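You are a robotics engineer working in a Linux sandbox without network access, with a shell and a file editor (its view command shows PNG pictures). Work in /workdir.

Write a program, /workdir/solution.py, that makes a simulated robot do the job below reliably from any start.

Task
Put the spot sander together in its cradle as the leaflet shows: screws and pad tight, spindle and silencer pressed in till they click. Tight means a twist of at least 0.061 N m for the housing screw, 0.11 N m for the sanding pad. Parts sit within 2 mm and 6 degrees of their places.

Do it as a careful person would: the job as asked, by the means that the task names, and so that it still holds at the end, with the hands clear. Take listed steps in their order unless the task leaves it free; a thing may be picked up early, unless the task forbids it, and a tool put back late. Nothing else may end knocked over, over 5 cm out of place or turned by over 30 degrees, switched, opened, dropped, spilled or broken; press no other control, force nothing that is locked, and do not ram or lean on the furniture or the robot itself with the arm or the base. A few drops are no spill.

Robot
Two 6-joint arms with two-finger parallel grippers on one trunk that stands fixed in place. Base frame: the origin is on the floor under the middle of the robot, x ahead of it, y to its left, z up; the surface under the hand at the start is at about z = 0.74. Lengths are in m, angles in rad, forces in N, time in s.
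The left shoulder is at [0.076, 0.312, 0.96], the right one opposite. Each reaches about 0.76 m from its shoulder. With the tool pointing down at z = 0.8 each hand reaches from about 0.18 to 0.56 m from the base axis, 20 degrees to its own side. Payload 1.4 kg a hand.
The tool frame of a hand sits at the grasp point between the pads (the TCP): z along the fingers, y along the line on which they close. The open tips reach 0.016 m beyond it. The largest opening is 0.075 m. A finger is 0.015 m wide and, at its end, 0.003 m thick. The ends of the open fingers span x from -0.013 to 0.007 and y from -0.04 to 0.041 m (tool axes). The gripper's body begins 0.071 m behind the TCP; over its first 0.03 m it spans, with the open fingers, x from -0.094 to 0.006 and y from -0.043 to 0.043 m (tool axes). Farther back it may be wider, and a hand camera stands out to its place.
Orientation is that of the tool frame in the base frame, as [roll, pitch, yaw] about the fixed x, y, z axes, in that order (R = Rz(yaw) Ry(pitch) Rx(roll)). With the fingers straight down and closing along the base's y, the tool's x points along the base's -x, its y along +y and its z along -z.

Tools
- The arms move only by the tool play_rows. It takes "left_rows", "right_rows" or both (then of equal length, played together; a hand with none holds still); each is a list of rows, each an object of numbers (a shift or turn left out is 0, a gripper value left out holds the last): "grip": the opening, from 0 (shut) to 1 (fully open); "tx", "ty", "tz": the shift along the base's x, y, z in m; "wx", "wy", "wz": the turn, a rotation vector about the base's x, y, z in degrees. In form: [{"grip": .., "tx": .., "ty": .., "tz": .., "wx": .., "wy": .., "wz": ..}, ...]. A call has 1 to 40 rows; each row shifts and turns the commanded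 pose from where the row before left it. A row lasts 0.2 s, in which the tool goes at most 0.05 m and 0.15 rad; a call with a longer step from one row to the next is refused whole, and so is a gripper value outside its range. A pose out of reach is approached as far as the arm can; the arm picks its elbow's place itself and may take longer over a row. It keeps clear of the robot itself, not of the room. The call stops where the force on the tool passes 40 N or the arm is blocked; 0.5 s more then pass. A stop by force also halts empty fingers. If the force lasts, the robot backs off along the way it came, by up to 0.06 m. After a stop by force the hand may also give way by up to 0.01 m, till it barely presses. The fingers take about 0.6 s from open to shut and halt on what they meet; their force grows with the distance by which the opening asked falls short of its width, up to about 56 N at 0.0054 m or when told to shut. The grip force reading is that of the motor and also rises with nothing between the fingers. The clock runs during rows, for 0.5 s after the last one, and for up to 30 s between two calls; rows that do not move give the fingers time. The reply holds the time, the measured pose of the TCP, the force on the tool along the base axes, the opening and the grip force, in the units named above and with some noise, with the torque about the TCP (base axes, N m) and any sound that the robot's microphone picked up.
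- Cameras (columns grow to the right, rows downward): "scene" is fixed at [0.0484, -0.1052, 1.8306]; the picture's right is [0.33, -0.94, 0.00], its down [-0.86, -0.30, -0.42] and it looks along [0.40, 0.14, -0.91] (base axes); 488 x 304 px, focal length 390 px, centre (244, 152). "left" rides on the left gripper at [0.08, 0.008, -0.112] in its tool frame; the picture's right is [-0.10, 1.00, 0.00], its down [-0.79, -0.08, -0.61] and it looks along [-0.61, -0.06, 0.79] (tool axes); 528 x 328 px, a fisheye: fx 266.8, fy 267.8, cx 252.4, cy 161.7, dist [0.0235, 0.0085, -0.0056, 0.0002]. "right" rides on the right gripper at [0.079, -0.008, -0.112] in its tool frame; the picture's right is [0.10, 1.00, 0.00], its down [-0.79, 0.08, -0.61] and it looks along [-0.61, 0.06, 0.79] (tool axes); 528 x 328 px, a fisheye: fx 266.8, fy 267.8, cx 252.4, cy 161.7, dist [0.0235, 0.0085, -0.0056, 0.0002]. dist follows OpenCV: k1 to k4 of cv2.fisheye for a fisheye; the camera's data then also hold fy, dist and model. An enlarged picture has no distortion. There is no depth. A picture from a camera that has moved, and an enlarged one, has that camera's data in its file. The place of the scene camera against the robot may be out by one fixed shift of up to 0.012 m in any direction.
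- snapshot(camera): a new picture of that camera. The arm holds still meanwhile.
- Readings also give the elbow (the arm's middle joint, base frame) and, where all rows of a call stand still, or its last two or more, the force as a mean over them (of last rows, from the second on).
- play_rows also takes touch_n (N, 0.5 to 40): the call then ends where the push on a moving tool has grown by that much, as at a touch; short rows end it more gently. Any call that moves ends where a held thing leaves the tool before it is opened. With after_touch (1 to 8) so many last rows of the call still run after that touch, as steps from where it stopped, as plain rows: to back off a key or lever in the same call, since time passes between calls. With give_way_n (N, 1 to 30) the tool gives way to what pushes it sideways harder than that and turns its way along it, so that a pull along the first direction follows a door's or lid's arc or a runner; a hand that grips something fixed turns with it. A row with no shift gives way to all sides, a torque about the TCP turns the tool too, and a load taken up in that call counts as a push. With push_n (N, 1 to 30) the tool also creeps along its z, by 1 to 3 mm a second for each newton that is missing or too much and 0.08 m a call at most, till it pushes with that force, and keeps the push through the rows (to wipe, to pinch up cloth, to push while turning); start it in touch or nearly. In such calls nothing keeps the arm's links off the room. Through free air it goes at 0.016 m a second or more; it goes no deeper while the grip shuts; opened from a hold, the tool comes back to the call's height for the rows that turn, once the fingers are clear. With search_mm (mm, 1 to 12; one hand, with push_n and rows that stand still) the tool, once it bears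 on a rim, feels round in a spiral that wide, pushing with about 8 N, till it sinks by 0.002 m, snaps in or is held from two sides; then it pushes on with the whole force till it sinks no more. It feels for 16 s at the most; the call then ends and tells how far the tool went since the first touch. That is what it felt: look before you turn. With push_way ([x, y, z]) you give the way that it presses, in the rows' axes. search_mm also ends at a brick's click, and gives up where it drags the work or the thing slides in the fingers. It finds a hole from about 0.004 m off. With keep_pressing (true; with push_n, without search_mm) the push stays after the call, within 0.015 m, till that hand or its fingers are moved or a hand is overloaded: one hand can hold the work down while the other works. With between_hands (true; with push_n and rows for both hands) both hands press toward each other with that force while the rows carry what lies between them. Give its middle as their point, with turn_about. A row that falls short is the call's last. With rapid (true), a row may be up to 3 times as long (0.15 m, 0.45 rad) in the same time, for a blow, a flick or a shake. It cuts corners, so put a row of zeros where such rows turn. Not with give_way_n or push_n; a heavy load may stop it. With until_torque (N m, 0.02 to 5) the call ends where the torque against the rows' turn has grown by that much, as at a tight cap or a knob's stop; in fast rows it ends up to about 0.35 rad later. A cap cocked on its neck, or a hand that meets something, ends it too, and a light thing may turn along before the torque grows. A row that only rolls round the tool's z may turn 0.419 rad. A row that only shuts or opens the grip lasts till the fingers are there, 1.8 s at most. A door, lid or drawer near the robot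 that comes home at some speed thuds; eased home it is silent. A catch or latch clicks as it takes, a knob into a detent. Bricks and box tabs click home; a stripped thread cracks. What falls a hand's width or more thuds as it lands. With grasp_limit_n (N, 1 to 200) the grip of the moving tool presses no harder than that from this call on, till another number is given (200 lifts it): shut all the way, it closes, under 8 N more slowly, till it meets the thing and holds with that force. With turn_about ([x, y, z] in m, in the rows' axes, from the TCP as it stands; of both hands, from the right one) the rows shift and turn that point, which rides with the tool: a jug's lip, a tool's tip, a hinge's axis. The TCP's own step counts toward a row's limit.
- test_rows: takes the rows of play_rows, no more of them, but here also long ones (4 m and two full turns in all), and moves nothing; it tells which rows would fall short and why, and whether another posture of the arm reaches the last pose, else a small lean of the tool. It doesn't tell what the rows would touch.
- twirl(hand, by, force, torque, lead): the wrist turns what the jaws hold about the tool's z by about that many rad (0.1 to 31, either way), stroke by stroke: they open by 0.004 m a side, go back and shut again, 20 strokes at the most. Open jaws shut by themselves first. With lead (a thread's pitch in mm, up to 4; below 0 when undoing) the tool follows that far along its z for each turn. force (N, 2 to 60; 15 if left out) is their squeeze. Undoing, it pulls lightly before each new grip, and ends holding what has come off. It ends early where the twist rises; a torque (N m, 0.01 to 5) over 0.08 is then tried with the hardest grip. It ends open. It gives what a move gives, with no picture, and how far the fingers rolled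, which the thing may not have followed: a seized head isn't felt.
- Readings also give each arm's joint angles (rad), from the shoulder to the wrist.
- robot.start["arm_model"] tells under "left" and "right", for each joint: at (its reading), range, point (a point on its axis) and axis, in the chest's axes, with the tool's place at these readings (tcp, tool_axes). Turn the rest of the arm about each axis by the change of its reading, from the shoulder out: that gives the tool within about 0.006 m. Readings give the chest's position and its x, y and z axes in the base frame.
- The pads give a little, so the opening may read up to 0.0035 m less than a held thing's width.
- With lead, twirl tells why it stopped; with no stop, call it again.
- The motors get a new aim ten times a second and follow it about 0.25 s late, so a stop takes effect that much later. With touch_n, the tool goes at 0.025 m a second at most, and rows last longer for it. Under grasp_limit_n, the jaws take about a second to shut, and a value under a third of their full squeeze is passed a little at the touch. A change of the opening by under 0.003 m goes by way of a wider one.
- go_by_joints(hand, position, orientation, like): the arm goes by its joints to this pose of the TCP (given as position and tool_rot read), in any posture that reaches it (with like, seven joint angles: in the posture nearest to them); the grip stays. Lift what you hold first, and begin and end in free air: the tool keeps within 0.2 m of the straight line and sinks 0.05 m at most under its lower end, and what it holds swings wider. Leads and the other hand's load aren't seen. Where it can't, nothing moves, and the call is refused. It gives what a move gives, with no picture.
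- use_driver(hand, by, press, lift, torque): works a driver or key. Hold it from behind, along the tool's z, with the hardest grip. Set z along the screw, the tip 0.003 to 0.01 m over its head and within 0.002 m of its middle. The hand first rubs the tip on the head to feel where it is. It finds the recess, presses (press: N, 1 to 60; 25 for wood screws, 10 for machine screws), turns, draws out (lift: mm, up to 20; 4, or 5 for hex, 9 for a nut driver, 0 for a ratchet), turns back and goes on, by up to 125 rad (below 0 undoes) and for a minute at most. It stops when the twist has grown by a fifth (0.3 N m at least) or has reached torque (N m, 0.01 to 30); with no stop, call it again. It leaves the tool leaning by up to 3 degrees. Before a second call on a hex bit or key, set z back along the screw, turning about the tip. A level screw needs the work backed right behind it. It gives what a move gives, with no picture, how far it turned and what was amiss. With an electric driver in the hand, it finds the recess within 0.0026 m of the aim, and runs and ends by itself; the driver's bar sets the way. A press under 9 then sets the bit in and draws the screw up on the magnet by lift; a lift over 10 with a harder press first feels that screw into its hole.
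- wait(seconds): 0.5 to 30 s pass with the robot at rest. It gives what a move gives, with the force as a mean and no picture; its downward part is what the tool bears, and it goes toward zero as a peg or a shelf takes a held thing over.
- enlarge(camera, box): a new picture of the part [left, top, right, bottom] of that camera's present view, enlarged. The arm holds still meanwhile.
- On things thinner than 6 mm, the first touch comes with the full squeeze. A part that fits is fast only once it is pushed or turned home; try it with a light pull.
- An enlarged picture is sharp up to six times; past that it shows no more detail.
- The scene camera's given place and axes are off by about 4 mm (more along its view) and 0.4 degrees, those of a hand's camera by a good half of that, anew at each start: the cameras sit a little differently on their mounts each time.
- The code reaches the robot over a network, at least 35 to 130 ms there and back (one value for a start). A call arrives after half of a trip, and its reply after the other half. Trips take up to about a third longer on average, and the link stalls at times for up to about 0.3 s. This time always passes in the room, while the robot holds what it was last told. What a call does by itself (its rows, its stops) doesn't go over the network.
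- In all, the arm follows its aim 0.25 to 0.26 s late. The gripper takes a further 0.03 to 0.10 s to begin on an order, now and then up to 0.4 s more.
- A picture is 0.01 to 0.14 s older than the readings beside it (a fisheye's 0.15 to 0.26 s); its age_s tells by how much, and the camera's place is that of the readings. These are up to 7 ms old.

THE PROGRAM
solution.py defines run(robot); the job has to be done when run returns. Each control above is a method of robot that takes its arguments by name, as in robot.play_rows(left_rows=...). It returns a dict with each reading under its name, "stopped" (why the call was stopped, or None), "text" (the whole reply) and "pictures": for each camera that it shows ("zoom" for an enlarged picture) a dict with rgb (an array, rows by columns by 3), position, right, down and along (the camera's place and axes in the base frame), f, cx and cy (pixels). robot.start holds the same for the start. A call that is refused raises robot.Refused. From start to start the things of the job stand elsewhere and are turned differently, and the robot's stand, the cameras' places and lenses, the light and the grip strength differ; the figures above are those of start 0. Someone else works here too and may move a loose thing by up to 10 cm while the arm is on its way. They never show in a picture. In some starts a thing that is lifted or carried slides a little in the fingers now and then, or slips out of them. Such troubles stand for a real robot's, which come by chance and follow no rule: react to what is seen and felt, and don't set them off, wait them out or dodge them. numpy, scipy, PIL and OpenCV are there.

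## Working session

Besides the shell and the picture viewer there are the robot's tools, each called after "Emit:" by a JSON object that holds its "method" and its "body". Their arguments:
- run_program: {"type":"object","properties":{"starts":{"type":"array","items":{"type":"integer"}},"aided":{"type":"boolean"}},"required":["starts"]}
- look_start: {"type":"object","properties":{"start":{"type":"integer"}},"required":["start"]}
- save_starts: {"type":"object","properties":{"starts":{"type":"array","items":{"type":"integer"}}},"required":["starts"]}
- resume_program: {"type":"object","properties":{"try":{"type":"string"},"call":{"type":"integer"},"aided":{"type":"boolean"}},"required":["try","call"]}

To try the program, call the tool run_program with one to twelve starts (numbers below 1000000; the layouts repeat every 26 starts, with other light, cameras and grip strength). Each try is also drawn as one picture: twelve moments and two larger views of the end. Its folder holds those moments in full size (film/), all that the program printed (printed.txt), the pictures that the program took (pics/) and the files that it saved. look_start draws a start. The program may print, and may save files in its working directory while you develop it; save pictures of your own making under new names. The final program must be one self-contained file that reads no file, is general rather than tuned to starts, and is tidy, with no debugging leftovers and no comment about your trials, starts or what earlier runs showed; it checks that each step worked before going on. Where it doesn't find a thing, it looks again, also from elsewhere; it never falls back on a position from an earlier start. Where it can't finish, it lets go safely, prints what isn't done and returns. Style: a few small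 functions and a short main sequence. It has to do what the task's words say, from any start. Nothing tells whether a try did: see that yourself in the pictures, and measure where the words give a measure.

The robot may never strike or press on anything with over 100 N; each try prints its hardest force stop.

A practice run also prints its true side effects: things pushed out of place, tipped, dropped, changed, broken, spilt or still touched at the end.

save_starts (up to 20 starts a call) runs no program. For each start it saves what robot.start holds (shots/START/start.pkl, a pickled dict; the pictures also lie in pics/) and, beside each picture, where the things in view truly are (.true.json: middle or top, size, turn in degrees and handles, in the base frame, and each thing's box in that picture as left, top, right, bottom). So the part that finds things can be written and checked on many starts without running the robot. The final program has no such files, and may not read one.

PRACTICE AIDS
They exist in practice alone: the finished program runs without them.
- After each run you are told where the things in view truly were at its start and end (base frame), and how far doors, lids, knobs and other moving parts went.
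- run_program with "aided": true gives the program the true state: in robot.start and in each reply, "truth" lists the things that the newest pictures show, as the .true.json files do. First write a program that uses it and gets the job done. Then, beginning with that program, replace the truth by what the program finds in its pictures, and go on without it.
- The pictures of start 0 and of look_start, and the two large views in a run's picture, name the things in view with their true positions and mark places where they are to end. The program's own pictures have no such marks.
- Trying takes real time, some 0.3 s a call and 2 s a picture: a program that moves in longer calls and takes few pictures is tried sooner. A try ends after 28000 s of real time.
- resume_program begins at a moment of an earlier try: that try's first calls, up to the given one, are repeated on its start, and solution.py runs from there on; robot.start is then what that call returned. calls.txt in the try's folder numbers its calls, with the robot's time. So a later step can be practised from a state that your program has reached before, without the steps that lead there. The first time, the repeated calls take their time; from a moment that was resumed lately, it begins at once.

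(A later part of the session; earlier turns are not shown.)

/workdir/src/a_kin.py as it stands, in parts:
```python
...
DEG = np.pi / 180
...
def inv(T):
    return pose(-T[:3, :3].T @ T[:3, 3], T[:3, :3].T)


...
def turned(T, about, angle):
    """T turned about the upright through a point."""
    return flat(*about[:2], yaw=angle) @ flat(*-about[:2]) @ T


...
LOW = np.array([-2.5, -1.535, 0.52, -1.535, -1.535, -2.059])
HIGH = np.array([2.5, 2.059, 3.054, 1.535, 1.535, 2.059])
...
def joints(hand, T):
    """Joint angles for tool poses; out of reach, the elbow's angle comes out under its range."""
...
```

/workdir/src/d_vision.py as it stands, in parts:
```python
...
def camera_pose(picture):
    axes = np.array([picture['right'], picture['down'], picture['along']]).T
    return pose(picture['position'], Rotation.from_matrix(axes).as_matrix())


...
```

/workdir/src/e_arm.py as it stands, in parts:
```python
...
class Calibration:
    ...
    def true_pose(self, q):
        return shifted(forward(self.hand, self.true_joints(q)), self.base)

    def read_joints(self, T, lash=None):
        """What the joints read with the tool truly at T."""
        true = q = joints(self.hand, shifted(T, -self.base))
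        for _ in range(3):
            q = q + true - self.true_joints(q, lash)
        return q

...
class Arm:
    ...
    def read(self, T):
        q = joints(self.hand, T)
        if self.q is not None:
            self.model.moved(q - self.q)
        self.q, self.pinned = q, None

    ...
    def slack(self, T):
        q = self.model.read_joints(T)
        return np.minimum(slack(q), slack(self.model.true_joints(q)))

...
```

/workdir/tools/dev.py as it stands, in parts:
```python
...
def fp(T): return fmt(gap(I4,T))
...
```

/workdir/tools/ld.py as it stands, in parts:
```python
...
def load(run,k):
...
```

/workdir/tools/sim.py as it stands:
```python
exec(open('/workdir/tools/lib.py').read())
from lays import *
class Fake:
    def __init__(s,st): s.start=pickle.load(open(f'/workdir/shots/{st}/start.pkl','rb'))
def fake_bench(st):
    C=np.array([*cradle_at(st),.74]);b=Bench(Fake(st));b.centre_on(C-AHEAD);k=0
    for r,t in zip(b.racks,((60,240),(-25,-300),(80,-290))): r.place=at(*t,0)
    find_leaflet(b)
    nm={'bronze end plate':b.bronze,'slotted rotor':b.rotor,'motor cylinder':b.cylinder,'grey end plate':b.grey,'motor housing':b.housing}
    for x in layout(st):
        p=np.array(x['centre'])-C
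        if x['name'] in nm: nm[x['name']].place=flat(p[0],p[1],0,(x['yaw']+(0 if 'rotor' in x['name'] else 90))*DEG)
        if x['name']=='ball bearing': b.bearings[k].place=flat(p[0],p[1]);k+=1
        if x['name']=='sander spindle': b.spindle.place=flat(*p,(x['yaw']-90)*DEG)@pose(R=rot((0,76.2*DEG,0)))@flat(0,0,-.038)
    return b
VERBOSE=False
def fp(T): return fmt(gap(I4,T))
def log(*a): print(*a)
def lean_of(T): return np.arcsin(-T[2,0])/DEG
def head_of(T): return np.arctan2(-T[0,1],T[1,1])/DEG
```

View /workdir/v/m.png

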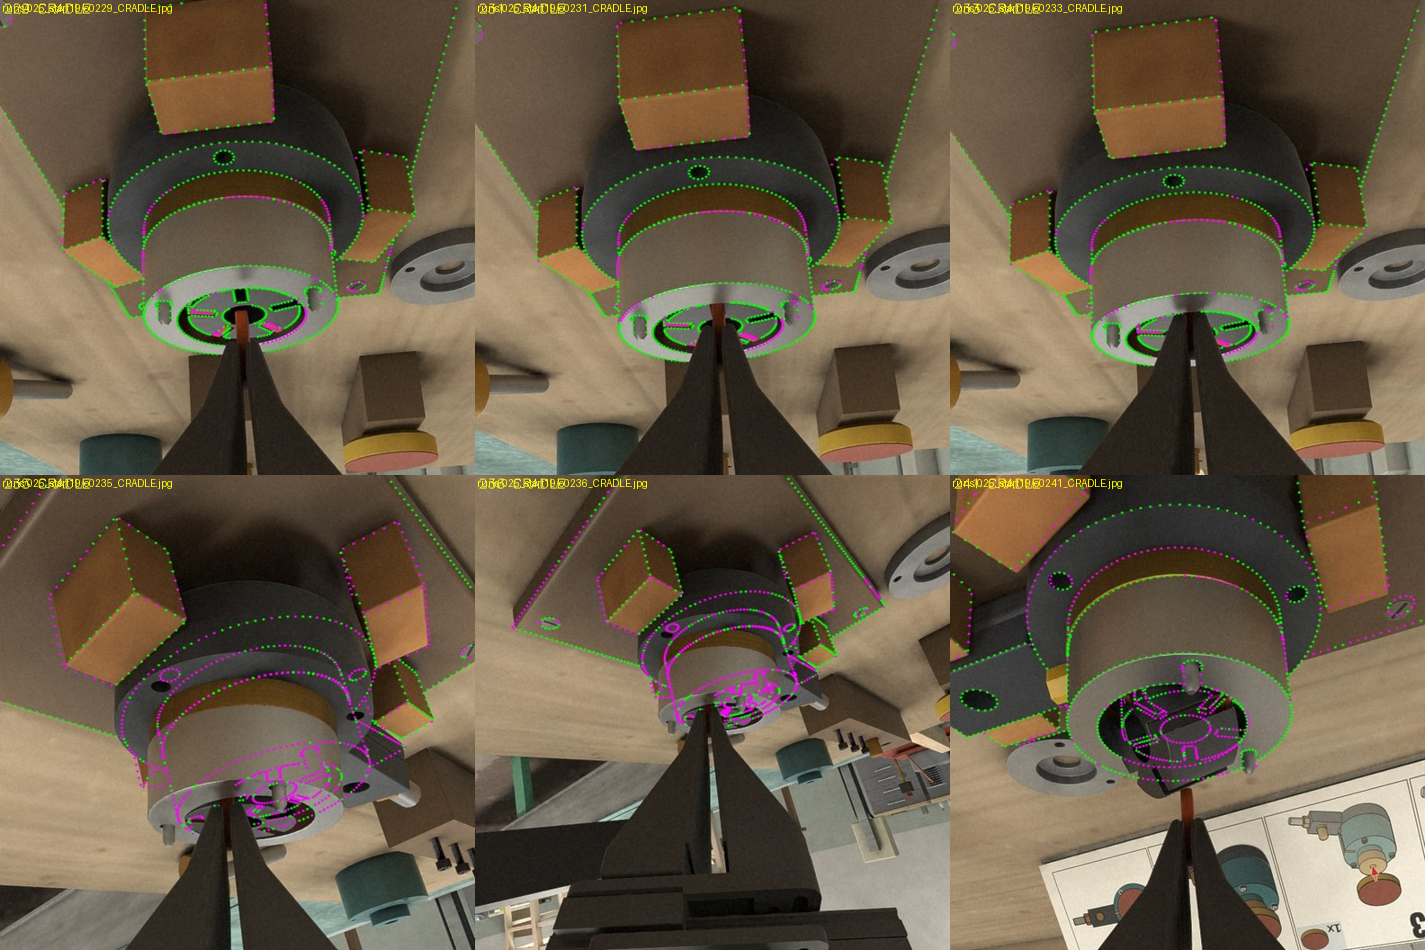

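```bash
cd /workdir; sed -n 1,296p src/e_arm.py
```

```text
# ---------------------------------------------------------------- an arm and where its hand truly is

class Trouble(Exception):
    """A step did not work."""


class Calibration:
    """A Kalman filter for the errors of an arm's readings.

    Its state: for each joint an offset, a passing error, a gain, a sag and a backlash; then the place of
    the base in the bench frame and a turn of the camera on its mount.
    """
    PASSING = np.array([1.5, 1.5, 2.5, 4, 2.5, 4]) * 1e-3
    USUAL = np.array([0, 0.9, 1.5, 0.6, 0, 0])
    BACKLASH = np.array([2.9, 1.5, 1.8, 2, 2, 2.4]) * 1e-3
    FRICTION = np.array([3.5, 6, 4, 3, 2, 3]) * 1e-3

    def __init__(self, hand, base):
        self.hand, self.lash, self.drag = hand, np.zeros(6), np.zeros(6)
        self.x = np.r_[np.zeros(12), np.zeros(12), -self.BACKLASH, base, np.zeros(3)]
        self.P = np.diag(np.r_[[0.05] * 6, self.PASSING, [0.012] * 6, 0, [0.05] * 4, 0, [0.0007] * 6,
                               0.008, 0.008, 0.004, [0.004] * 3] ** 2)

    @property
    def base(self):
        return self.x[30:33]

    def terms(self, q, lash):
        return np.ones(6), np.ones(6), q - self.USUAL, levers(q), self.lash if lash is None else lash

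    def true_joints(self, q, lash=None):
        return q + sum(term * x for term, x in zip(self.terms(q, lash), self.x[:30].reshape(5, 6)))

    def true_pose(self, q):
        return shifted(forward(self.hand, self.true_joints(q)), self.base)

    def read_joints(self, T, lash=None):
        """What the joints read with the tool truly at T."""
        true = q = joints(self.hand, shifted(T, -self.base))
        for _ in range(3):
            q = q + true - self.true_joints(q, lash)
        return q

    def follow(self, change):
        """Takes a change of the joints' aims through their friction and their backlash."""
        pull = self.drag + change
        self.drag = np.clip(pull, -self.FRICTION, self.FRICTION)
        self.lash = np.clip(self.lash + (pull - self.drag) / self.BACKLASH, -1, 1)

    def moved(self, change):
        keep = np.ones(len(self.x))
        keep[6:12] = np.exp(-np.linalg.norm(change) / 0.4 - 0.02)
        self.x, self.P = self.x * keep, self.P * np.outer(keep, keep)
        self.P[6:12, 6:12] += np.diag((1 - keep[6:12] ** 2) * self.PASSING ** 2)

    def effect(self, q, camera, p):
        """How each state shifts and turns what the camera places at p."""
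        _, points, axes = linkage(self.hand, self.true_joints(q))
        about_joints = np.vstack([np.cross(axes, p - points - self.base).T, axes.T])
        about_camera = np.vstack([np.cross(camera[:3, :3].T, p - camera[:3, 3]).T, camera[:3, :3]])
        return np.hstack([*(about_joints * term for term in self.terms(q, None)), np.eye(6, 3), about_camera])

    def correct(self, q, camera, seen, known, cov):
        """Learns from a fit of a thing whose pose is known to cov, and returns the thing's likeliest pose."""
        H = self.effect(q, camera, seen.T[:3, 3])
        miss = gap(seen.T, known)
        rough = doubt(*(0.1 + 0.06 * np.linalg.norm(miss.reshape(2, 3), axis=1) / (MM, DEG)))
        weight = np.linalg.inv(H @ self.P @ H.T + 2 * seen.cov + rough + cov)
        gain = self.P @ H.T @ weight
        self.x, self.P = self.x + gain @ miss, self.P - gain @ H @ self.P
        return nudged(known, -cov @ weight @ miss)


def fisheye_pixel(picture, d):
    off_axis = np.hypot(d[0], d[1])
    a = np.arctan2(off_axis, d[2])
    r = a * np.polyval([*picture['dist'][::-1], 1], a * a) / max(off_axis, 1e-9)
    return np.array([picture['cx'] + picture['f'] * r * d[0], picture['cy'] + picture['fy'] * r * d[1]])


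class Arm:
    """An arm. It comes to every exact place from above and with each joint from the same side, so that
    friction and backlash always leave about the same lead between a joint's aim and its reading."""
    SIDES = np.array([-1, 1, 1, -1, -1, -1])
    ASIDE = np.array([14, 12, 14, 4, 11, 13]) * 1e-3
    LEAD = SIDES * np.array([3.5, 6.5, 3.5, 4, 3, 2.5]) * 1e-3
    MOST = np.array([14, 25, 45, 30, 22, 20]) * 1e-3
    STIFFNESS = np.array([80, 80, 80, 10, 10, 10])

    def __init__(self, robot, hand, base):
        self.robot, self.hand, self.model = robot, hand, Calibration(hand, base)
        self.q, self.held, self.in_hand, self.planned, self.clicked = None, None, None, None, False
        self.lead, self.unsure = self.LEAD, False
        self.take(robot.start)
        self.aim = forward(hand, self.q)
        picture = robot.start['pictures'][hand]
        self.lens = self.mount = inv(self.aim) @ camera_pose(picture)
        self.optics = {k: picture[k] for k in ('f', 'fy', 'cx', 'cy', 'dist')} | {'size': np.array(picture['rgb'].shape[1::-1])}

    def read(self, T):
        q = joints(self.hand, T)
        if self.q is not None:
            self.model.moved(q - self.q)
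        self.q, self.pinned = q, None

    def take(self, reply):
        h = self.hand
        self.read(pose(reply[h + '_position'], Rotation.from_euler('xyz', reply[h + '_tool_rot']).as_matrix()))
        self.width = reply[h + '_grip_width']
        self.clicked |= any(line.startswith('heard') and ('snap' in line or 'click' in line) for line in reply.get('text', '').splitlines())

    @property
    def T(self):
        return self.pinned if self.pinned is not None else self.model.true_pose(self.q)

    @property
    def camera(self):
        return self.T @ self.lens @ pose(R=rot(self.model.x[33:]))

    def slack(self, T):
        q = self.model.read_joints(T)
        return np.minimum(slack(q), slack(self.model.true_joints(q)))

    def bearing(self, p):
        """The direction in which the arm reaches out to p."""
        out = p - self.model.base - SHOULDER[self.hand]
        return np.arctan2(out[1], out[0])

    def play(self, aims, width=None, **options):
        """Plays a row for each commanded pose, with one width or one each; returns why the call was stopped, if it was."""
        steps = list(zip(aims, np.broadcast_to(width, len(aims))))
        while steps:
            rows, played = [], [self.aim]
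            for aim, width in steps[:40]:
                d = gap(played[-1], aim)
                shift, turn = d[:3].round(4), (d[3:] / DEG).round(1)
                played.append(nudged(played[-1], np.r_[shift, turn * DEG]))
                rows.append(dict(zip(('tx', 'ty', 'tz', 'wx', 'wy', 'wz'), np.r_[shift, turn].tolist())))
                if width is not None:
                    rows[-1]['grip'] = float(np.clip(width / WIDEST, 0, 1))
            try:
                reply = self.robot.play_rows(**{self.hand + '_rows': rows}, **options)
            except self.robot.Refused as refusal:
                raise Trouble(f'the {self.hand} arm refused a move: {refusal}')
            for change in np.diff(joints(self.hand, np.array(played)), axis=0):
                self.model.follow(change)
            self.take(reply)
            stopped = str(reply['stopped'] or SHORT * (SHORT in reply['text']))
            self.aim, steps = (forward(self.hand, self.q), []) if stopped else (played[-1], steps[40:])
            self.unsure |= bool(stopped)
        if self.held and ('left the tool' in stopped or self.width < self.held.hold.width / 2):
            part, self.held = self.held, None
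            raise Trouble(f'the {part.name} slipped out of the fingers')
        return stopped

    def grip(self, width, **options):
        return self.play([self.aim], width, **options)

    def find_aim(self):
        """After a stop it is unsure what pose the robot aims at; a drop in free air shows it."""
        self.unsure = False
        self.move(self.drop(self.T), 0.02)
        self.aim = forward(self.hand, self.aim_for(self.T))

    def lead_by(self, change):
        extra = self.lead + change - self.LEAD
        self.lead = self.LEAD + extra / max(np.abs(extra / self.MOST).max(), 1)

    def strain(self, q, force):
        """How far the joints' aims must lead for the fingertips to bear on something with that force."""
        T, points, axes = linkage(self.hand, self.model.true_joints(q))
        return np.cross(axes, carry(T, [0, 0, 0.013]) - points) @ force / self.STIFFNESS

    def aim_for(self, T):
        q = self.model.read_joints(T, self.SIDES)
        return q + self.lead + self.strain(q, UP * (self.held.weight if self.held else 0))

    def aims_along(self, poses):
        """Joint aims that lead the tool along these poses, whichever way each joint then turns."""
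        sides = np.tanh(np.gradient(self.model.read_joints(poses), axis=0) / 0.004)
        return self.model.read_joints(poses, sides) + self.lead + (sides - self.SIDES) * self.model.FRICTION

    def rows(self, aims, step=0.04, turn=0.14):
        return [T for a, b in zip(aims, aims[1:]) for T in sweep(self.hand, a, b, step, turn)]

    def move(self, aims, step=0.04, **options):
        """Goes through these joint aims, in rows at most a step long."""
        return self.play(self.rows([joints(self.hand, self.aim), *aims], step), **options)

    def go(self, *poses, **options):
        return self.move([self.aim_for(T) for T in (*poses, poses[-1])], **options)

    def rise(self, by, step=0.012):
        self.go(self.T, *climb(self, self.T, self.T[2, 3] + by), step=step)

    def press(self, q, force):
        """Bears down with that force at the place where these joint aims would hold the tool."""
        return self.move([q + self.strain(q, -force * UP)] * 2, 0.005)

    def wiggle(self, size):
        """Circles with the wrist about the present aim, outward and in again."""
        q, turns = joints(self.hand, self.aim), np.arange(1, 24) * np.pi / 4
        self.move([q + size * np.sin(a / 6) ** 0.5 * np.array([0, 0, 0, np.cos(a), np.sin(a), np.sin(a / 1.5)]) for a in turns] + [q])

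    def shove(self, by, step):
        """Moves the present aim so that a free tool would shift by that much."""
        self.move([joints(self.hand, self.aim) + self.aim_for(shifted(self.T, by)) - self.aim_for(self.T)] * 2, step)

    def drop(self, T, high=0.01, fine=False):
        """Joint aims that come down to T from that much higher. In a fine drop the shoulder does not turn."""
        aims = [self.aim_for(shifted(T, up * UP)) for up in (high, 6.6 * MM, 3.3 * MM, 0, 0)]
        return [aims[0] - self.SIDES * self.ASIDE * (np.arange(6) >= fine)] * 2 + aims

    def change_for(self, T, fine=False):
        """The change of the joints that takes the tool to T; a fine one leaves the shoulder's turn to the wrist."""
        change = self.model.read_joints(T) - self.model.read_joints(self.T)
        if not fine:
            return change
        _, points, axes = linkage(self.hand, self.q)
        tip = carry(forward(self.hand, self.q) @ self.in_hand, [0, 0, 0])
        J = np.vstack([np.cross(axes, tip - points).T / (0.1 * MM), axes.T / (0.5 * DEG)])
        return np.r_[0, np.linalg.lstsq(J[:, 1:], J @ change, rcond=None)[0]]

    def settle(self, T, high, within=1.5 * MM, tries=5):
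        """Drops to T until the readings agree; tells whether they roughly do."""
        for k in range(tries):
            aims = self.drop(T, high)
            self.move(aims[2:3] * (k > 0) + aims, 0.02)
            miss = gap(self.T, T)
            self.lead_by(self.change_for(T) * (0.5 if k else 0.6))
            off = max(np.hypot(*miss[:2]), abs(miss[2]))
            if off < within * (1 + k / 5):
                break
        return off < 4 * MM

    def body(self):
        """The hand's shapes, each with its pose."""
        return [(shape, self.T @ at) for shape, at in fingers(self.width) + [(PALM, np.eye(4))]]

    def limbs(self):
        """The whole arm as obstacles to the other."""
        _, points, _ = linkage(self.hand, self.model.true_joints(self.q))
        line = [a + (b - a) * k for a, b in ((points[2], points[3]), (points[3], points[4])) for k in (0, 0.25, 0.5, 0.75)]
        return self.body() + [(CAMERA, self.T)] + [(LINK, pose(p + self.model.base)) for p in line]

    def look(self, p, radius):
        """An enlarged picture of the ball of that radius around p."""
        d = carry(inv(self.camera), p)
        return self.enlarge(fisheye_pixel(self.optics, d), np.clip(self.optics['f'] * radius / np.linalg.norm(d), 30, 160))

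    def enlarge(self, middle, half):
        middle = np.clip(middle, half, self.optics['size'] - half)
        picture = self.robot.enlarge(camera=self.hand, box=np.r_[middle - half, middle + half].tolist())['pictures']['zoom']
        self.read(camera_pose(picture) @ inv(self.mount))
        view = View(picture, self.camera)
        view.blockers = [(shape, T, 1.2 * MM) for shape, T in self.body()]
        return view

    def learn(self, view, seen, known, cov=np.zeros((6, 6))):
        """Corrects the arm's errors, and the view's pose, by a fit in that view."""
        before, self.pinned = self.camera, None
        T = self.model.correct(self.q, view.T, seen, known, cov)
        view.shift(self.camera @ inv(before))
        return T

    def pin(self, view, T):
        """Takes the view's exact pose, and with it the tool's until the arm moves."""
        change = T @ inv(view.T)
        self.pinned = change @ self.T
        view.shift(change)

    def find_fingers(self):
        """Places the camera against the open fingers."""
        view = self.look(carry(self.T, [0, 0, -0.003]), 0.058)
        view.T, view.blockers, group = self.mount, [], fingers(self.width)
        found = search(view, group, np.eye(4), doubt(5, 0.2), 0.009)
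        if found.match > 0.6:
            self.lens = inv(found.T) @ self.mount
        return found.match > 0.6


WIDEST, SHORT = 0.075, 'out of reach'


def sweep(hand, a, b, step, turn=0.14):
    """Tool poses along the straight way between two sets of joint angles, at most a step and a turn apart."""
    count = 1
    while True:
        poses = [forward(hand, a + (b - a) * k / count) for k in range(count + 1)]
        gaps = np.array([gap(A, B) for A, B in zip(poses, poses[1:])])
        most = max(np.linalg.norm(gaps[:, :3], axis=1).max() / step, np.linalg.norm(gaps[:, 3:], axis=1).max() / turn)
        if most <= 1:
            return poses[1:]
        count = int(count * most) + 1
```

```bash
cd /workdir; cat tools/ld.py; cat src/dev.py 2>/dev/null | head -5; ls tools; ls runs/025_start19 | grep -v "^o0\|^o1" | head -30; grep -h "rotor off" runs/025_*/log.txt | awk '{print $6}' | awk '{v=($1<0?-$1:$1); if (v>20) a++; else if (v>5) b++; else c++} END {print a,b,c}'
```

```text
exec(open('/workdir/tools/sim.py').read())
import glob
def load(run,k):
    st=pickle.load(open(sorted(glob.glob(f'/workdir/runs/{run}/s_*_{k:02d}_*.pkl'))[0],'rb'));n=int(run.split('start')[1])
    b=Bench(Fake(n));th=b.fixtures+b.parts;b.C=st['C']
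    for a,d in zip(b.arms,st['arms']):
        a.model.__dict__.update(d.pop('model'));a.__dict__.update(d)
        if a.held is not None: a.held=th[a.held]
    for p,d in zip(th,st['things']):
        p.place,p.sits,p.rack=d['place'],d['sits'],d['rack'] and Rack(th[d['rack'][0]],d['rack'][1])
        if d['pose'] is not None: p.seat=p.seat._replace(pose=d['pose'])
    return b
an1.py
an10.py
an11.py
an12.py
an13.py
an14.py
an15.py
an16.py
an17.py
an18.py
an19.py
an2.py
an20.py
an21.py
an22.py
an23.py
an3.py
an4.py
an5.py
an6.py
an7.py
an8.py
an9.py
bp.py
cr.py
crop.py
dev.py
downs.py
e2.py
e3.py
e4.py
ed.py
ex.py
fake.py
ff.py
ff2.py
kin0.py
lay.py
lay2.py
lays.py
ld.py
lib.py
mk.sh
mont.py
pf.py
pf2.py
pf3.py
pf4.py
sim.py
t1.py
t2.py
t3.py
t4.py
t5.py
t6.py
v1.py
x1.py
x10.py
x2.py
x3.py
x4.py
x5.py
x6.py
x7.py
x8.py
x9.py
calls.txt
data.pkl
film
film.png
log.txt
pics
printed.txt
s_0042_00_parts.pkl
s_0062_01_bearing.pkl
s_0082_02_plate.pkl
s_0098_03_rotor.pkl
s_0133_04_cylinder.pkl
s_0155_05_vane.pkl
s_0182_06_vane.pkl
s_0214_07_vane.pkl
solution.py
top0016.png
top0021.png
top0027.png
top0032.png
26  64
```

```bash
cd /workdir; cat > /tmp/a.py <<'E'
import pickle,numpy as np
np.set_printoptions(precision=3,suppress=True,linewidth=170)
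d=pickle.load(open('/workdir/runs/025_start19/data.pkl','rb'))
print(type(d),len(d)); 
x=d[233] if isinstance(d,list) else d
print(type(x), (list(x.keys()) if hasattr(x,'keys') else [type(y) for y in x]))
E
python3 /tmp/a.py; sed -n 1,60p tools/dev.py
```

```text
<class 'list'> 574
<class 'tuple'> [<class 'str'>, <class 'str'>, <class 'int'>, <class 'numpy.ndarray'>, <class 'numpy.ndarray'>, <class 'numpy.ndarray'>, <class 'numpy.ndarray'>, <class 'numpy.ndarray'>, <class 'numpy.float64'>, <class 'numpy.ndarray'>, <class 'numpy.ndarray'>, <class 'numpy.ndarray'>]


# ---- development only
import pickle,time,os,base64,zlib,traceback
np.set_printoptions(precision=2,suppress=True,linewidth=200)
DATA=[];I4=np.eye(4);VERBOSE=False
LOG=open('log.txt','w');T0=time.time()
class Rec:
    n=0;truth={};last=None;t=0
    def __init__(s,r): s.r=r;s.start=r.start;s.Refused=r.Refused;s.see(r.start)
    def see(s,r):
        if r.get('truth'): Rec.truth=r['truth']
        Rec.t=r.get('time_s',Rec.t)
    def __getattr__(s,k):
        f=getattr(s.r,k)
        def g(**kw):
            if time.time()-T0>LIMIT: raise TimeoutError('watchdog')
            r=f(**kw);Rec.n+=1;s.see(r);Rec.last=r
            t=r.get('text','')
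            odd=[l for l in t.split('\n') if l and not l.startswith(('stops so far','time_s','left_','right_','left joints allow','right joints allow','chest','truth','{','['))]
            if k not in('enlarge','snapshot') and odd: log('  !',' | '.join(odd)[:420])
            return r
        return g
def log(*a): LOG.write(f'{Rec.n} '+' '.join(str(round(float(x),2)) if isinstance(x,(float,np.floating)) else str(x) for x in a)+'\n');LOG.flush()
def fmt(d): return '['+' '.join('%.1f'%x for x in np.r_[d[:3]/MM,d[3:]/DEG])+']'
def fp(T): return fmt(gap(I4,T))
def draw(view,items,name):
    im=view.rgb.copy()
    for group,T in items:
        s=view.edges(group,T)
        if len(s)<1: continue
        uv,n,sg=view.project(s,T);o,c=view.nearest_edges(uv,n,sg,2)
        for p,oo in zip(uv,o): cv2.circle(im,(int(p[0]*16),int(p[1]*16)),12,(0,255,0) if abs(oo)<1 else (255,0,255),-1,cv2.LINE_AA,4)
    cv2.putText(im,f'{Rec.n} {name}',(3,14),0,.5,(255,255,0),1)
    cv2.imwrite(f'o{Rec.n:04d}_{name}.jpg',im[...,::-1],[1,88])
_search=search
def search(view,group,T,*a,**k):
    f=_search(view,group,T,*a,**k)
    if getattr(view,'quiet',0): return f
    name=next((n for n,v in globals().items() if v is group[0][0]),'fingers')
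    draw(view,[(group,f.T)],name)
    if f.match<.6 or VERBOSE: log('   see',name,f.match,f.count,fmt(gap(T,f.T)))
    return f
def origin(robot):
    if not robot.start.get('truth'): return None
    o=max((x['centre'] for x in robot.start['truth'] if x['name']=='housing screw'),key=lambda c:c[1])
    return np.array([o[0]+.025,o[1]+.2,.74])
def truths(b,*names):
    if getattr(b,'C',None) is None: return
    for x in Rec.truth:
        p=(np.array(x['centre'])-b.C)*1e3
        if np.hypot(*p[:2])<80 and any(n.split()[-1] in x['name'] for n in names): log('   TRUE',x['name'],p.round(),x['yaw'],x['tilt'])
TRUE_NAMES={'bronze plate':'bronze end plate','rotor':'slotted rotor','cylinder':'motor cylinder','grey plate':'grey end plate','housing':'motor housing','first bearing':'ball bearing','second bearing':'ball bearing','spindle':'sander spindle'}
def errors(b,tr):
    o=[]
    for p in b.parts:
        if p.name in TRUE_NAMES and p.T is not None:
            c=carry(p.T,p.shape.middle);xs=[x for x in tr if x['name']==TRUE_NAMES[p.name]]
            if not xs: o.append(f'{p.name[:5]} notruth');continue
            x=min(xs,key=lambda x:np.linalg.norm((x['centre']-b.C-c)[:2]));d=(x['centre']-b.C-c)*1e3
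```

```bash
cd /workdir; cat > /tmp/a.py <<'E'
exec(open('/workdir/tools/ld.py').read())
import json
np.set_printoptions(precision=3,suppress=True,linewidth=170)
b=load('025_start19',7);arm=b.arms[0]
Ts={}
for k in(231,233,235,236):
    fs=sorted(glob.glob(f'/workdir/runs/025_start19/pics/*{k}*.json'));print(fs)
d=pickle.load(open('/workdir/runs/025_start19/data.pkl','rb'))
for x in d:
    if 228<x[2]<245: print(x[:3],x[3] if x[3].ndim==1 else '')
print(os.listdir('/workdir/runs/025_start19/pics')[:20])
E
python3 /tmp/a.py; grep -n "DATA" tools/dev.py; sed -n 1,60p src/a_kin.py | grep -n -A12 "LIMITS\|RANGE" | head -40; grep -n -A8 "def slack" src/a_kin.py
```

```text
['/workdir/runs/025_start19/pics/1231_zoom.json']
['/workdir/runs/025_start19/pics/1233_zoom.json']
['/workdir/runs/025_start19/pics/1235_zoom.json']
['/workdir/runs/025_start19/pics/236_zoom.json']
6:DATA=[];I4=np.eye(4);VERBOSE=False
105:    v=_from_above(*a,**k);cv2.imwrite(f'top{Rec.n:04d}.png',v.rgb[...,::-1]);DATA.append(('top',Rec.n,v.T.copy(),v.f,v.centre,a[1]));v.quiet=True
115:        log('END real',round(time.time()-T0),'cpu',round(time.process_time()),'sim',Rec.t);pickle.dump(DATA,open('data.pkl','wb'))
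119:    DATA.append(('learn',s.hand,Rec.n,q.copy(),s.lash.copy(),camera.copy(),seen.T,seen.cov,seen.match,known.copy(),cov,s.x.copy()))
138:def slack(q):
139-    """How far the nearest joint is from its end; negative out of reach."""
140-    return np.minimum(q - LOW, HIGH - q).min(-1)Traceback (most recent call last):
  File "/tmp/a.py", line 10, in <module>
    if 228<x[2]<245: print(x[:3],x[3] if x[3].ndim==1 else '')
       ^^^^^^^^^^^^
ValueError: The truth value of an array with more than one element is ambiguous. Use a.any() or a.all()
```

```bash
cd /workdir; cat > /tmp/a.py <<'E'
exec(open('/workdir/tools/ld.py').read())
import json
np.set_printoptions(precision=3,suppress=True,linewidth=170)
b=load('025_start19',7);arm=b.arms[0];print(LOW,HIGH)
d=pickle.load(open('/workdir/runs/025_start19/data.pkl','rb'))
for x in d:
    if x[0]=='learn' and 228<x[2]<234: print(x[:3],x[3]);arm.model.x=x[-1];q=x[3]
j=json.load(open('/workdir/runs/025_start19/pics/236_zoom.json'))
qq=joints('left',camera_pose({k:np.array(v) if isinstance(v,list) else v for k,v in j.items()})@inv(arm.mount));print('after',qq)
T=arm.model.true_pose(q);print(fp(T),'after',fp(arm.model.true_pose(qq)))
for a in np.linspace(0,-41,10):
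    P=turned(T,np.zeros(3),a*DEG);print(round(a),arm.model.read_joints(P),arm.slack(P),fp(P))
E
python3 /tmp/a.py; sed -n 192,216p src/g_bench.py; grep -n -A14 "def hold_ease" src/f_plan.py
```

```text
[-2.5   -1.535  0.52  -1.535 -1.535 -2.059] [2.5   2.059 3.054 1.535 1.535 2.059]
('learn', 'left', 229) [-0.737  1.023  0.908  0.715 -0.444  0.756]
('learn', 'left', 231) [-0.737  1.024  0.948  0.663 -0.447  0.755]
('learn', 'left', 233) [-0.737  1.032  0.956  0.648 -0.447  0.751]
after [-0.835  0.977  1.031  0.473 -0.054  0.102]
[0.76 21.60 82.71 106.30 105.59 -35.46] after [0.21 -1.41 95.14 66.30 130.91 -22.06]
0 [-0.737  1.032  0.956  0.648 -0.447  0.751] 0.42836540535860923 [0.76 21.60 82.71 106.30 105.59 -35.46]
-5 [-0.729  1.081  0.857  0.741 -0.485  0.84 ] 0.329538969541985 [2.47 21.47 82.71 110.94 101.77 -37.03]
-9 [-0.721  1.144  0.728  0.853 -0.519  0.932] 0.20100399609335284 [4.17 21.21 82.71 115.48 97.77 -38.55]
-14 [-0.715  1.239  0.533  1.002 -0.549  1.027] 0.007111067270856974 [5.84 20.81 82.71 119.90 93.60 -40.04]
-18 [-0.71   1.398  0.208  1.221 -0.574  1.123] -0.3170067414103417 [7.48 20.28 82.71 124.20 89.24 -41.49]
-23 [-0.706  1.441  0.124  1.319 -0.594  1.222] -0.4001425898301024 [9.06 19.62 82.71 128.37 84.71 -42.90]
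-27 [-0.703  1.486  0.036  1.42  -0.61   1.322] -0.4877154354645792 [10.59 18.84 82.71 132.41 80.01 -44.26]
-32 [-0.701  1.533 -0.056  1.525 -0.621  1.422] -0.5789477978239013 [12.06 17.94 82.71 136.30 75.14 -45.58]
-36 [-0.7    1.582 -0.15   1.631 -0.627  1.523] -0.672944215031294 [13.44 16.93 82.71 140.05 70.10 -46.84]
-41 [-0.699  1.632 -0.246  1.738 -0.628  1.623] -0.7687302390744973 [14.74 15.80 82.71 143.65 64.89 -48.06]
    def seat_ease(self, arm, part, tools):
        """How easily the arm takes the part in with the tool at these poses, which are for the part fully home."""
        floor = part.goal[2, 3] + part.seat.stop + part.hold.low + 3 * MM
        rise = part.seat.depth - part.seat.stop + 0.012
        ease = hold_ease(arm, shifted(tools, part.seat.stop * UP), part.hold.width, rise, self.obstacles(part), floor)
        return ease - np.maximum(np.arccos(np.minimum(-tools[..., 2, 2], 1)) - 20 * DEG, 0)

    def goal_ease(self, arm, part):
        if part in self.vanes:
            return np.max([any_turn(part, self.seat_ease(arm, part, self.rotor.T @ slot @ part.grasps)) for slot in self.free_slots()], 0)
        return any_turn(part, self.seat_ease(arm, part, part.goal @ part.grasps))

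    def pick_ease(self, arm, part):
        tools, obstacles = part.T @ part.grasps, self.obstacles(part)
        ease = hold_ease(arm, tools, part.hold.width, 0.03, obstacles)
        able = ease > -np.inf
        cameras = carry(shifted(tools[able], hover(part) * UP), [arm.lens[:3, 3]])[:, 0]
        top = carry(part.T, part.shape.middle) + UP * (part.shape.high[2] - part.shape.middle[2]) * part.T[2, 2]
        ease[able] -= 2 * hidden_from(top, cameras, [(shape, T, 0.4 * part.hold.width * (top[2] < 0.025)) for shape, T in obstacles])
        return ease


def hover(part):
    """How far over its grasp the hand stands to look at a part."""
    return (part.shape.high[2] - part.hold.low + 0.02) if part.T is None or part.T[2, 2] > 0.9 else 0.045
118:def hold_ease(arm, tools, width, rise, obstacles, floor=-np.inf):
119-    """reach_ease, counting also how much room the hand has there and on its way up."""
120-    ease = reach_ease(arm, tools, rise)
121-    tips = np.vstack([TIP_CORNERS + [0, side * (width + OPENING) / 2, 0] for side in (-1, 1)])
122-    ease[carry(tools, tips)[..., 2].min(-1) < 0] = -np.inf
123-    able, balls = ease > -np.inf, hand_balls(width + OPENING)
124-    if able.any():
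125-        room = np.min([clearance(shifted(tools[able], up * UP), hand_balls(w), obstacles, 7 * MM, floor)
126-                       for up, w in ((0, width), (0, width + OPENING), (0.015, width + OPENING), (0.035, width + OPENING))], 0)
127-        over_table = carry(tools[able], balls[:, :3])[..., 2] - balls[:, 3] - 0.15 * (0.016 - balls[:, 2]).clip(0, 0.08)
128-        room = np.minimum(room, over_table[:, balls[:, 2] < -0.01].min(1))
129-        ease[able] += np.where(room > 0.3 * MM, 1.5 * np.sqrt(np.maximum(room, 0) / (7 * MM)) - 1.5, -np.inf)
130-    return ease
131-
132-
```

```bash
cd /workdir; awk '/===== 11 /,/===== 12 /' runs/025_start2/log.txt | cut -c1-130 | awk 'NR<42 || /TROUBLE|#####|seat ease|result|held/' | head -75; awk '$1>=545 && $1<=625' runs/025_start15/log.txt | cut -c1-130 | grep -v "YAW" | head -60
```

```text
287 ===== 11 fitting the second bearing
287 ##### second bearing left ease 1.11 direct True lean 18.0
290    located [-0.2 -2.8 0.0 -0.0 0.0 -4.0]
292    width 26.1 in hand err [-1.3 0.0 -1.0]
294    held [0.67] [-0.8 -0.7 -1.4 0.0 -0.0 -0.0]
294    better place [(np.float64(1.1475657692763728), np.int64(143))] [-110.0 -120.0 0.0 0.0 0.0 -48.0]
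299 ##### second bearing left ease 1.11 direct True lean 18.0
301    located [-0.6 1.1 0.0 -0.1 0.0 -2.5]
304    width 26.3 in hand err [-2.0 0.0 -1.3]
306    held [0.71] [-0.7 -0.7 -2.0 0.0 0.0 -0.0]
306    better place [(np.float64(1.1507074982938046), np.int64(143))] [-110.0 -120.0 0.0 0.0 0.0 -48.0]
311 ##### second bearing left ease 1.11 direct True lean 18.0
313    located [-1.4 0.8 0.0 -0.1 0.0 -2.8]
315    width 26.3 in hand err [-0.4 0.0 -1.0]
317    held [0.7] [-1.3 -0.6 -2.6 0.0 0.2 0.0]
317    seat ease 0.92 heading -31.43 lean 18.33
321    miss out -0.35 across 2.19 z -0.8 [ 0.35 -0.08  0.1 ] False [-4.  7.  4. -4. -3. -2.]
323    miss out 0.25 across -0.13 z 2.4 [-0.39  0.16  0.13] True [-1. 10. -1. -2.  4. -2.]
325    down 0 out 0.22 across -0.30 in by 0.2 [-0.2   0.39  0.18]
327    down 1 out -3.46 across 1.38 in by 0.1 [ 0.7   1.04 -0.09]
329    miss out 0.17 across 0.64 z -0.8 [-0.29  0.2   0.08] True [-2.  4.  5. -6.  4. -2.]
331    miss out 0.97 across 0.23 z -0.6 [-0.52  0.2  -0.07] True [-2.  9. -1. -3.  6. -4.]
333    down 0 out -0.58 across 0.09 in by 0.2 [-0.06  0.92 -0.06]
335    down 1 out -3.76 across 0.93 in by 0.1 [ 0.74  1.43 -0.27]
337    miss out -0.12 across -0.35 z 0.5 [-0.58  0.17 -0.1 ] True [-3. 13. -7. -1.  6. -3.]
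339    miss out 0.26 across -0.15 z 5.1 [-0.41  0.28  0.04] True [-3. 13. -7. -1.  4. -4.]
341    miss out -0.86 across 0.47 z -2.6 [-0.25  0.23 -0.1 ] True [ -4.   8. -11.   4.   4.  -5.]
343    miss out -0.05 across 0.21 z -0.6 [-0.37  0.18  0.12] True [ -4.  12. -13.   7.   6.  -4.]
345    down 0 out 0.02 across 0.23 in by 0.3 [-0.13  0.55  0.11]
347    down 1 out -5.29 across 1.74 in by 0.0 [ 0.49  1.15 -0.41]
349    miss out -0.15 across 1.40 z 2.3 [-0.35  0.16 -0.08] True [-3. 11. -8.  3.  6. -5.]
351    miss out -1.10 across 0.89 z -3.1 [-0.44  0.37 -0.15] True [-4.  7. -6.  3. 10. -4.]
353    miss out 0.54 across -0.07 z 0.0 [-0.79  0.35  0.14] True [-5.  8. -2. -0. 11. -3.]
355    down 0 out -0.69 across -0.26 in by 0.2 [-0.52  0.71  0.16]
357    down 1 out -3.85 across -0.39 in by 0.1 [ 0.21  1.24 -0.41]
359    miss out -0.61 across -0.27 z -0.6 [-0.59  0.3  -0.17] True [-5. 10. -6.  3. 11. -3.]
361    down 0 out 2.51 across -0.83 in by 0.2 [-0.43  0.56 -0.11]
363    down 1 out -3.21 across -0.74 in by 0.1 [-0.15  1.01 -0.11]
365    miss out 0.57 across -0.95 z 4.8 [-0.76  0.06  0.04] True [-5. 12. -8.  5. 10. -3.]
367    miss out 0.16 across 0.46 z 1.1 [-0.64  0.12 -0.12] True [-5.  7. -7.  7.  8. -3.]
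369    miss out 0.78 across 0.26 z 0.9 [-0.66  0.28 -0.05] True [-5.  5. -6.  6.  9. -3.]
399 TROUBLE the second bearing does not go in
407 ##### second bearing left ease 1.11 direct True lean 18.0
413    held [0.72] [-1.9 -0.6 -1.6 0.0 -0.0 0.1]
418 ##### second bearing left ease 1.11 direct True lean 18.0
424    held [0.71] [-2.0 -0.6 -2.2 0.0 0.3 0.0]
429 ##### second bearing left ease 1.11 direct True lean 18.0
435    held [0.7] [-0.5 -0.5 -1.7 -0.1 0.6 0.0]
435    seat ease 0.92 heading -31.45 lean 18.59
509 TROUBLE the second bearing does not go in
517 ##### second bearing left ease 1.11 direct True lean 18.0
524    held [0.71] [-1.1 -0.5 -2.1 -0.0 -0.0 0.1]
529 ##### second bearing left ease 1.11 direct True lean 18.0
535    held [0.72] [-1.5 -0.4 -1.6 0.0 0.2 0.1]
540 ##### second bearing left ease 1.11 direct True lean 18.0
546    held [0.72] [-1.9 -0.4 -1.7 0.1 0.3 0.0]
546    seat ease 0.92 heading -30.96 lean 18.58
614 TROUBLE the second bearing does not go in
622 ##### second bearing left ease 1.11 direct True lean 18.0
628    held [0.69] [-0.9 -0.4 -0.9 0.1 0.4 0.0]
628    seat ease 0.92 heading -30.64 lean 18.34
646    result 0.77 288 [0.2 -0.1 0.2 0.1 -0.1 -0.0]
548    onto 56 [0.6 -2.7 5.8 -0.1 -0.1 -0.2] w 0.0 height 0.6
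550    resync [2.2 4.1 22.8 1.0 -1.7 -0.2]
553    result 0.85 43 [-0.0 -0.0 0.6 -0.0 -0.4 0.0]
558    onto 56 [-0.1 -1.6 6.3 0.0 0.2 -0.3] w 0.0 height 0.6
558 TROUBLE the fingers miss the screw
561    resync [0.3 2.6 21.9 -3.8 0.1 -0.8]
564    result 0.9 41 [-0.0 0.0 -0.4 -0.7 -0.5 0.0]
564 ##### screw down screw right 76 lean 12.0
565    resync [19.6 22.9 12.1 7.1 -1.5 1.8]
568    result 0.9 54 [-0.0 0.0 0.8 -0.1 -0.4 0.0]
573    onto 28 [-0.3 1.7 2.1 0.5 0.2 0.1] w 7.3 height 0.8
574       variant 3
575    hard 72.0 False  w 7.3 [ 2.38  2.98 -0.32]
577    resync [2.3 5.1 23.2 0.8 -1.9 -0.2]
580    result 0.81 45 [-0.0 -0.0 0.4 0.0 -0.3 0.0]
585    onto 56 [-2.0 -0.0 6.6 0.0 0.3 -0.2] w 0.0 height 0.4
587    resync [3.5 1.5 22.6 0.5 -1.8 0.1]
590    result 0.79 46 [-0.0 0.0 0.6 -0.1 -0.2 0.0]
595    onto 56 [0.3 -0.4 6.4 -0.2 -0.1 -0.0] w 0.0 height 0.6
597    resync [3.3 2.1 22.4 0.8 -1.6 -0.1]
600    result 0.87 45 [-0.0 0.0 0.6 -0.1 -0.3 0.0]
605    onto 56 [0.0 -0.5 6.5 -0.0 -0.3 0.1] w 0.0 height 0.6
605 TROUBLE the fingers miss the screw
608    resync [3.7 2.1 21.7 -3.2 -0.6 -0.8]
611    result 0.91 41 [-0.0 0.0 -0.3 -0.7 -0.5 0.0]
611 ##### screw down screw right 76 lean 12.0
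612    resync [16.8 19.2 11.7 6.5 -1.2 1.8]
615    result 0.88 56 [-0.0 0.0 0.9 -0.0 -0.5 0.0]
620    onto 28 [-0.4 -0.4 2.7 -0.2 0.3 0.0] w 7.3 height 0.9
621       variant 3
622    hard 72.0 False  w 7.3 [1.14 1.97 0.36]
624    resync [2.0 5.9 22.7 1.3 -1.5 0.0]
```

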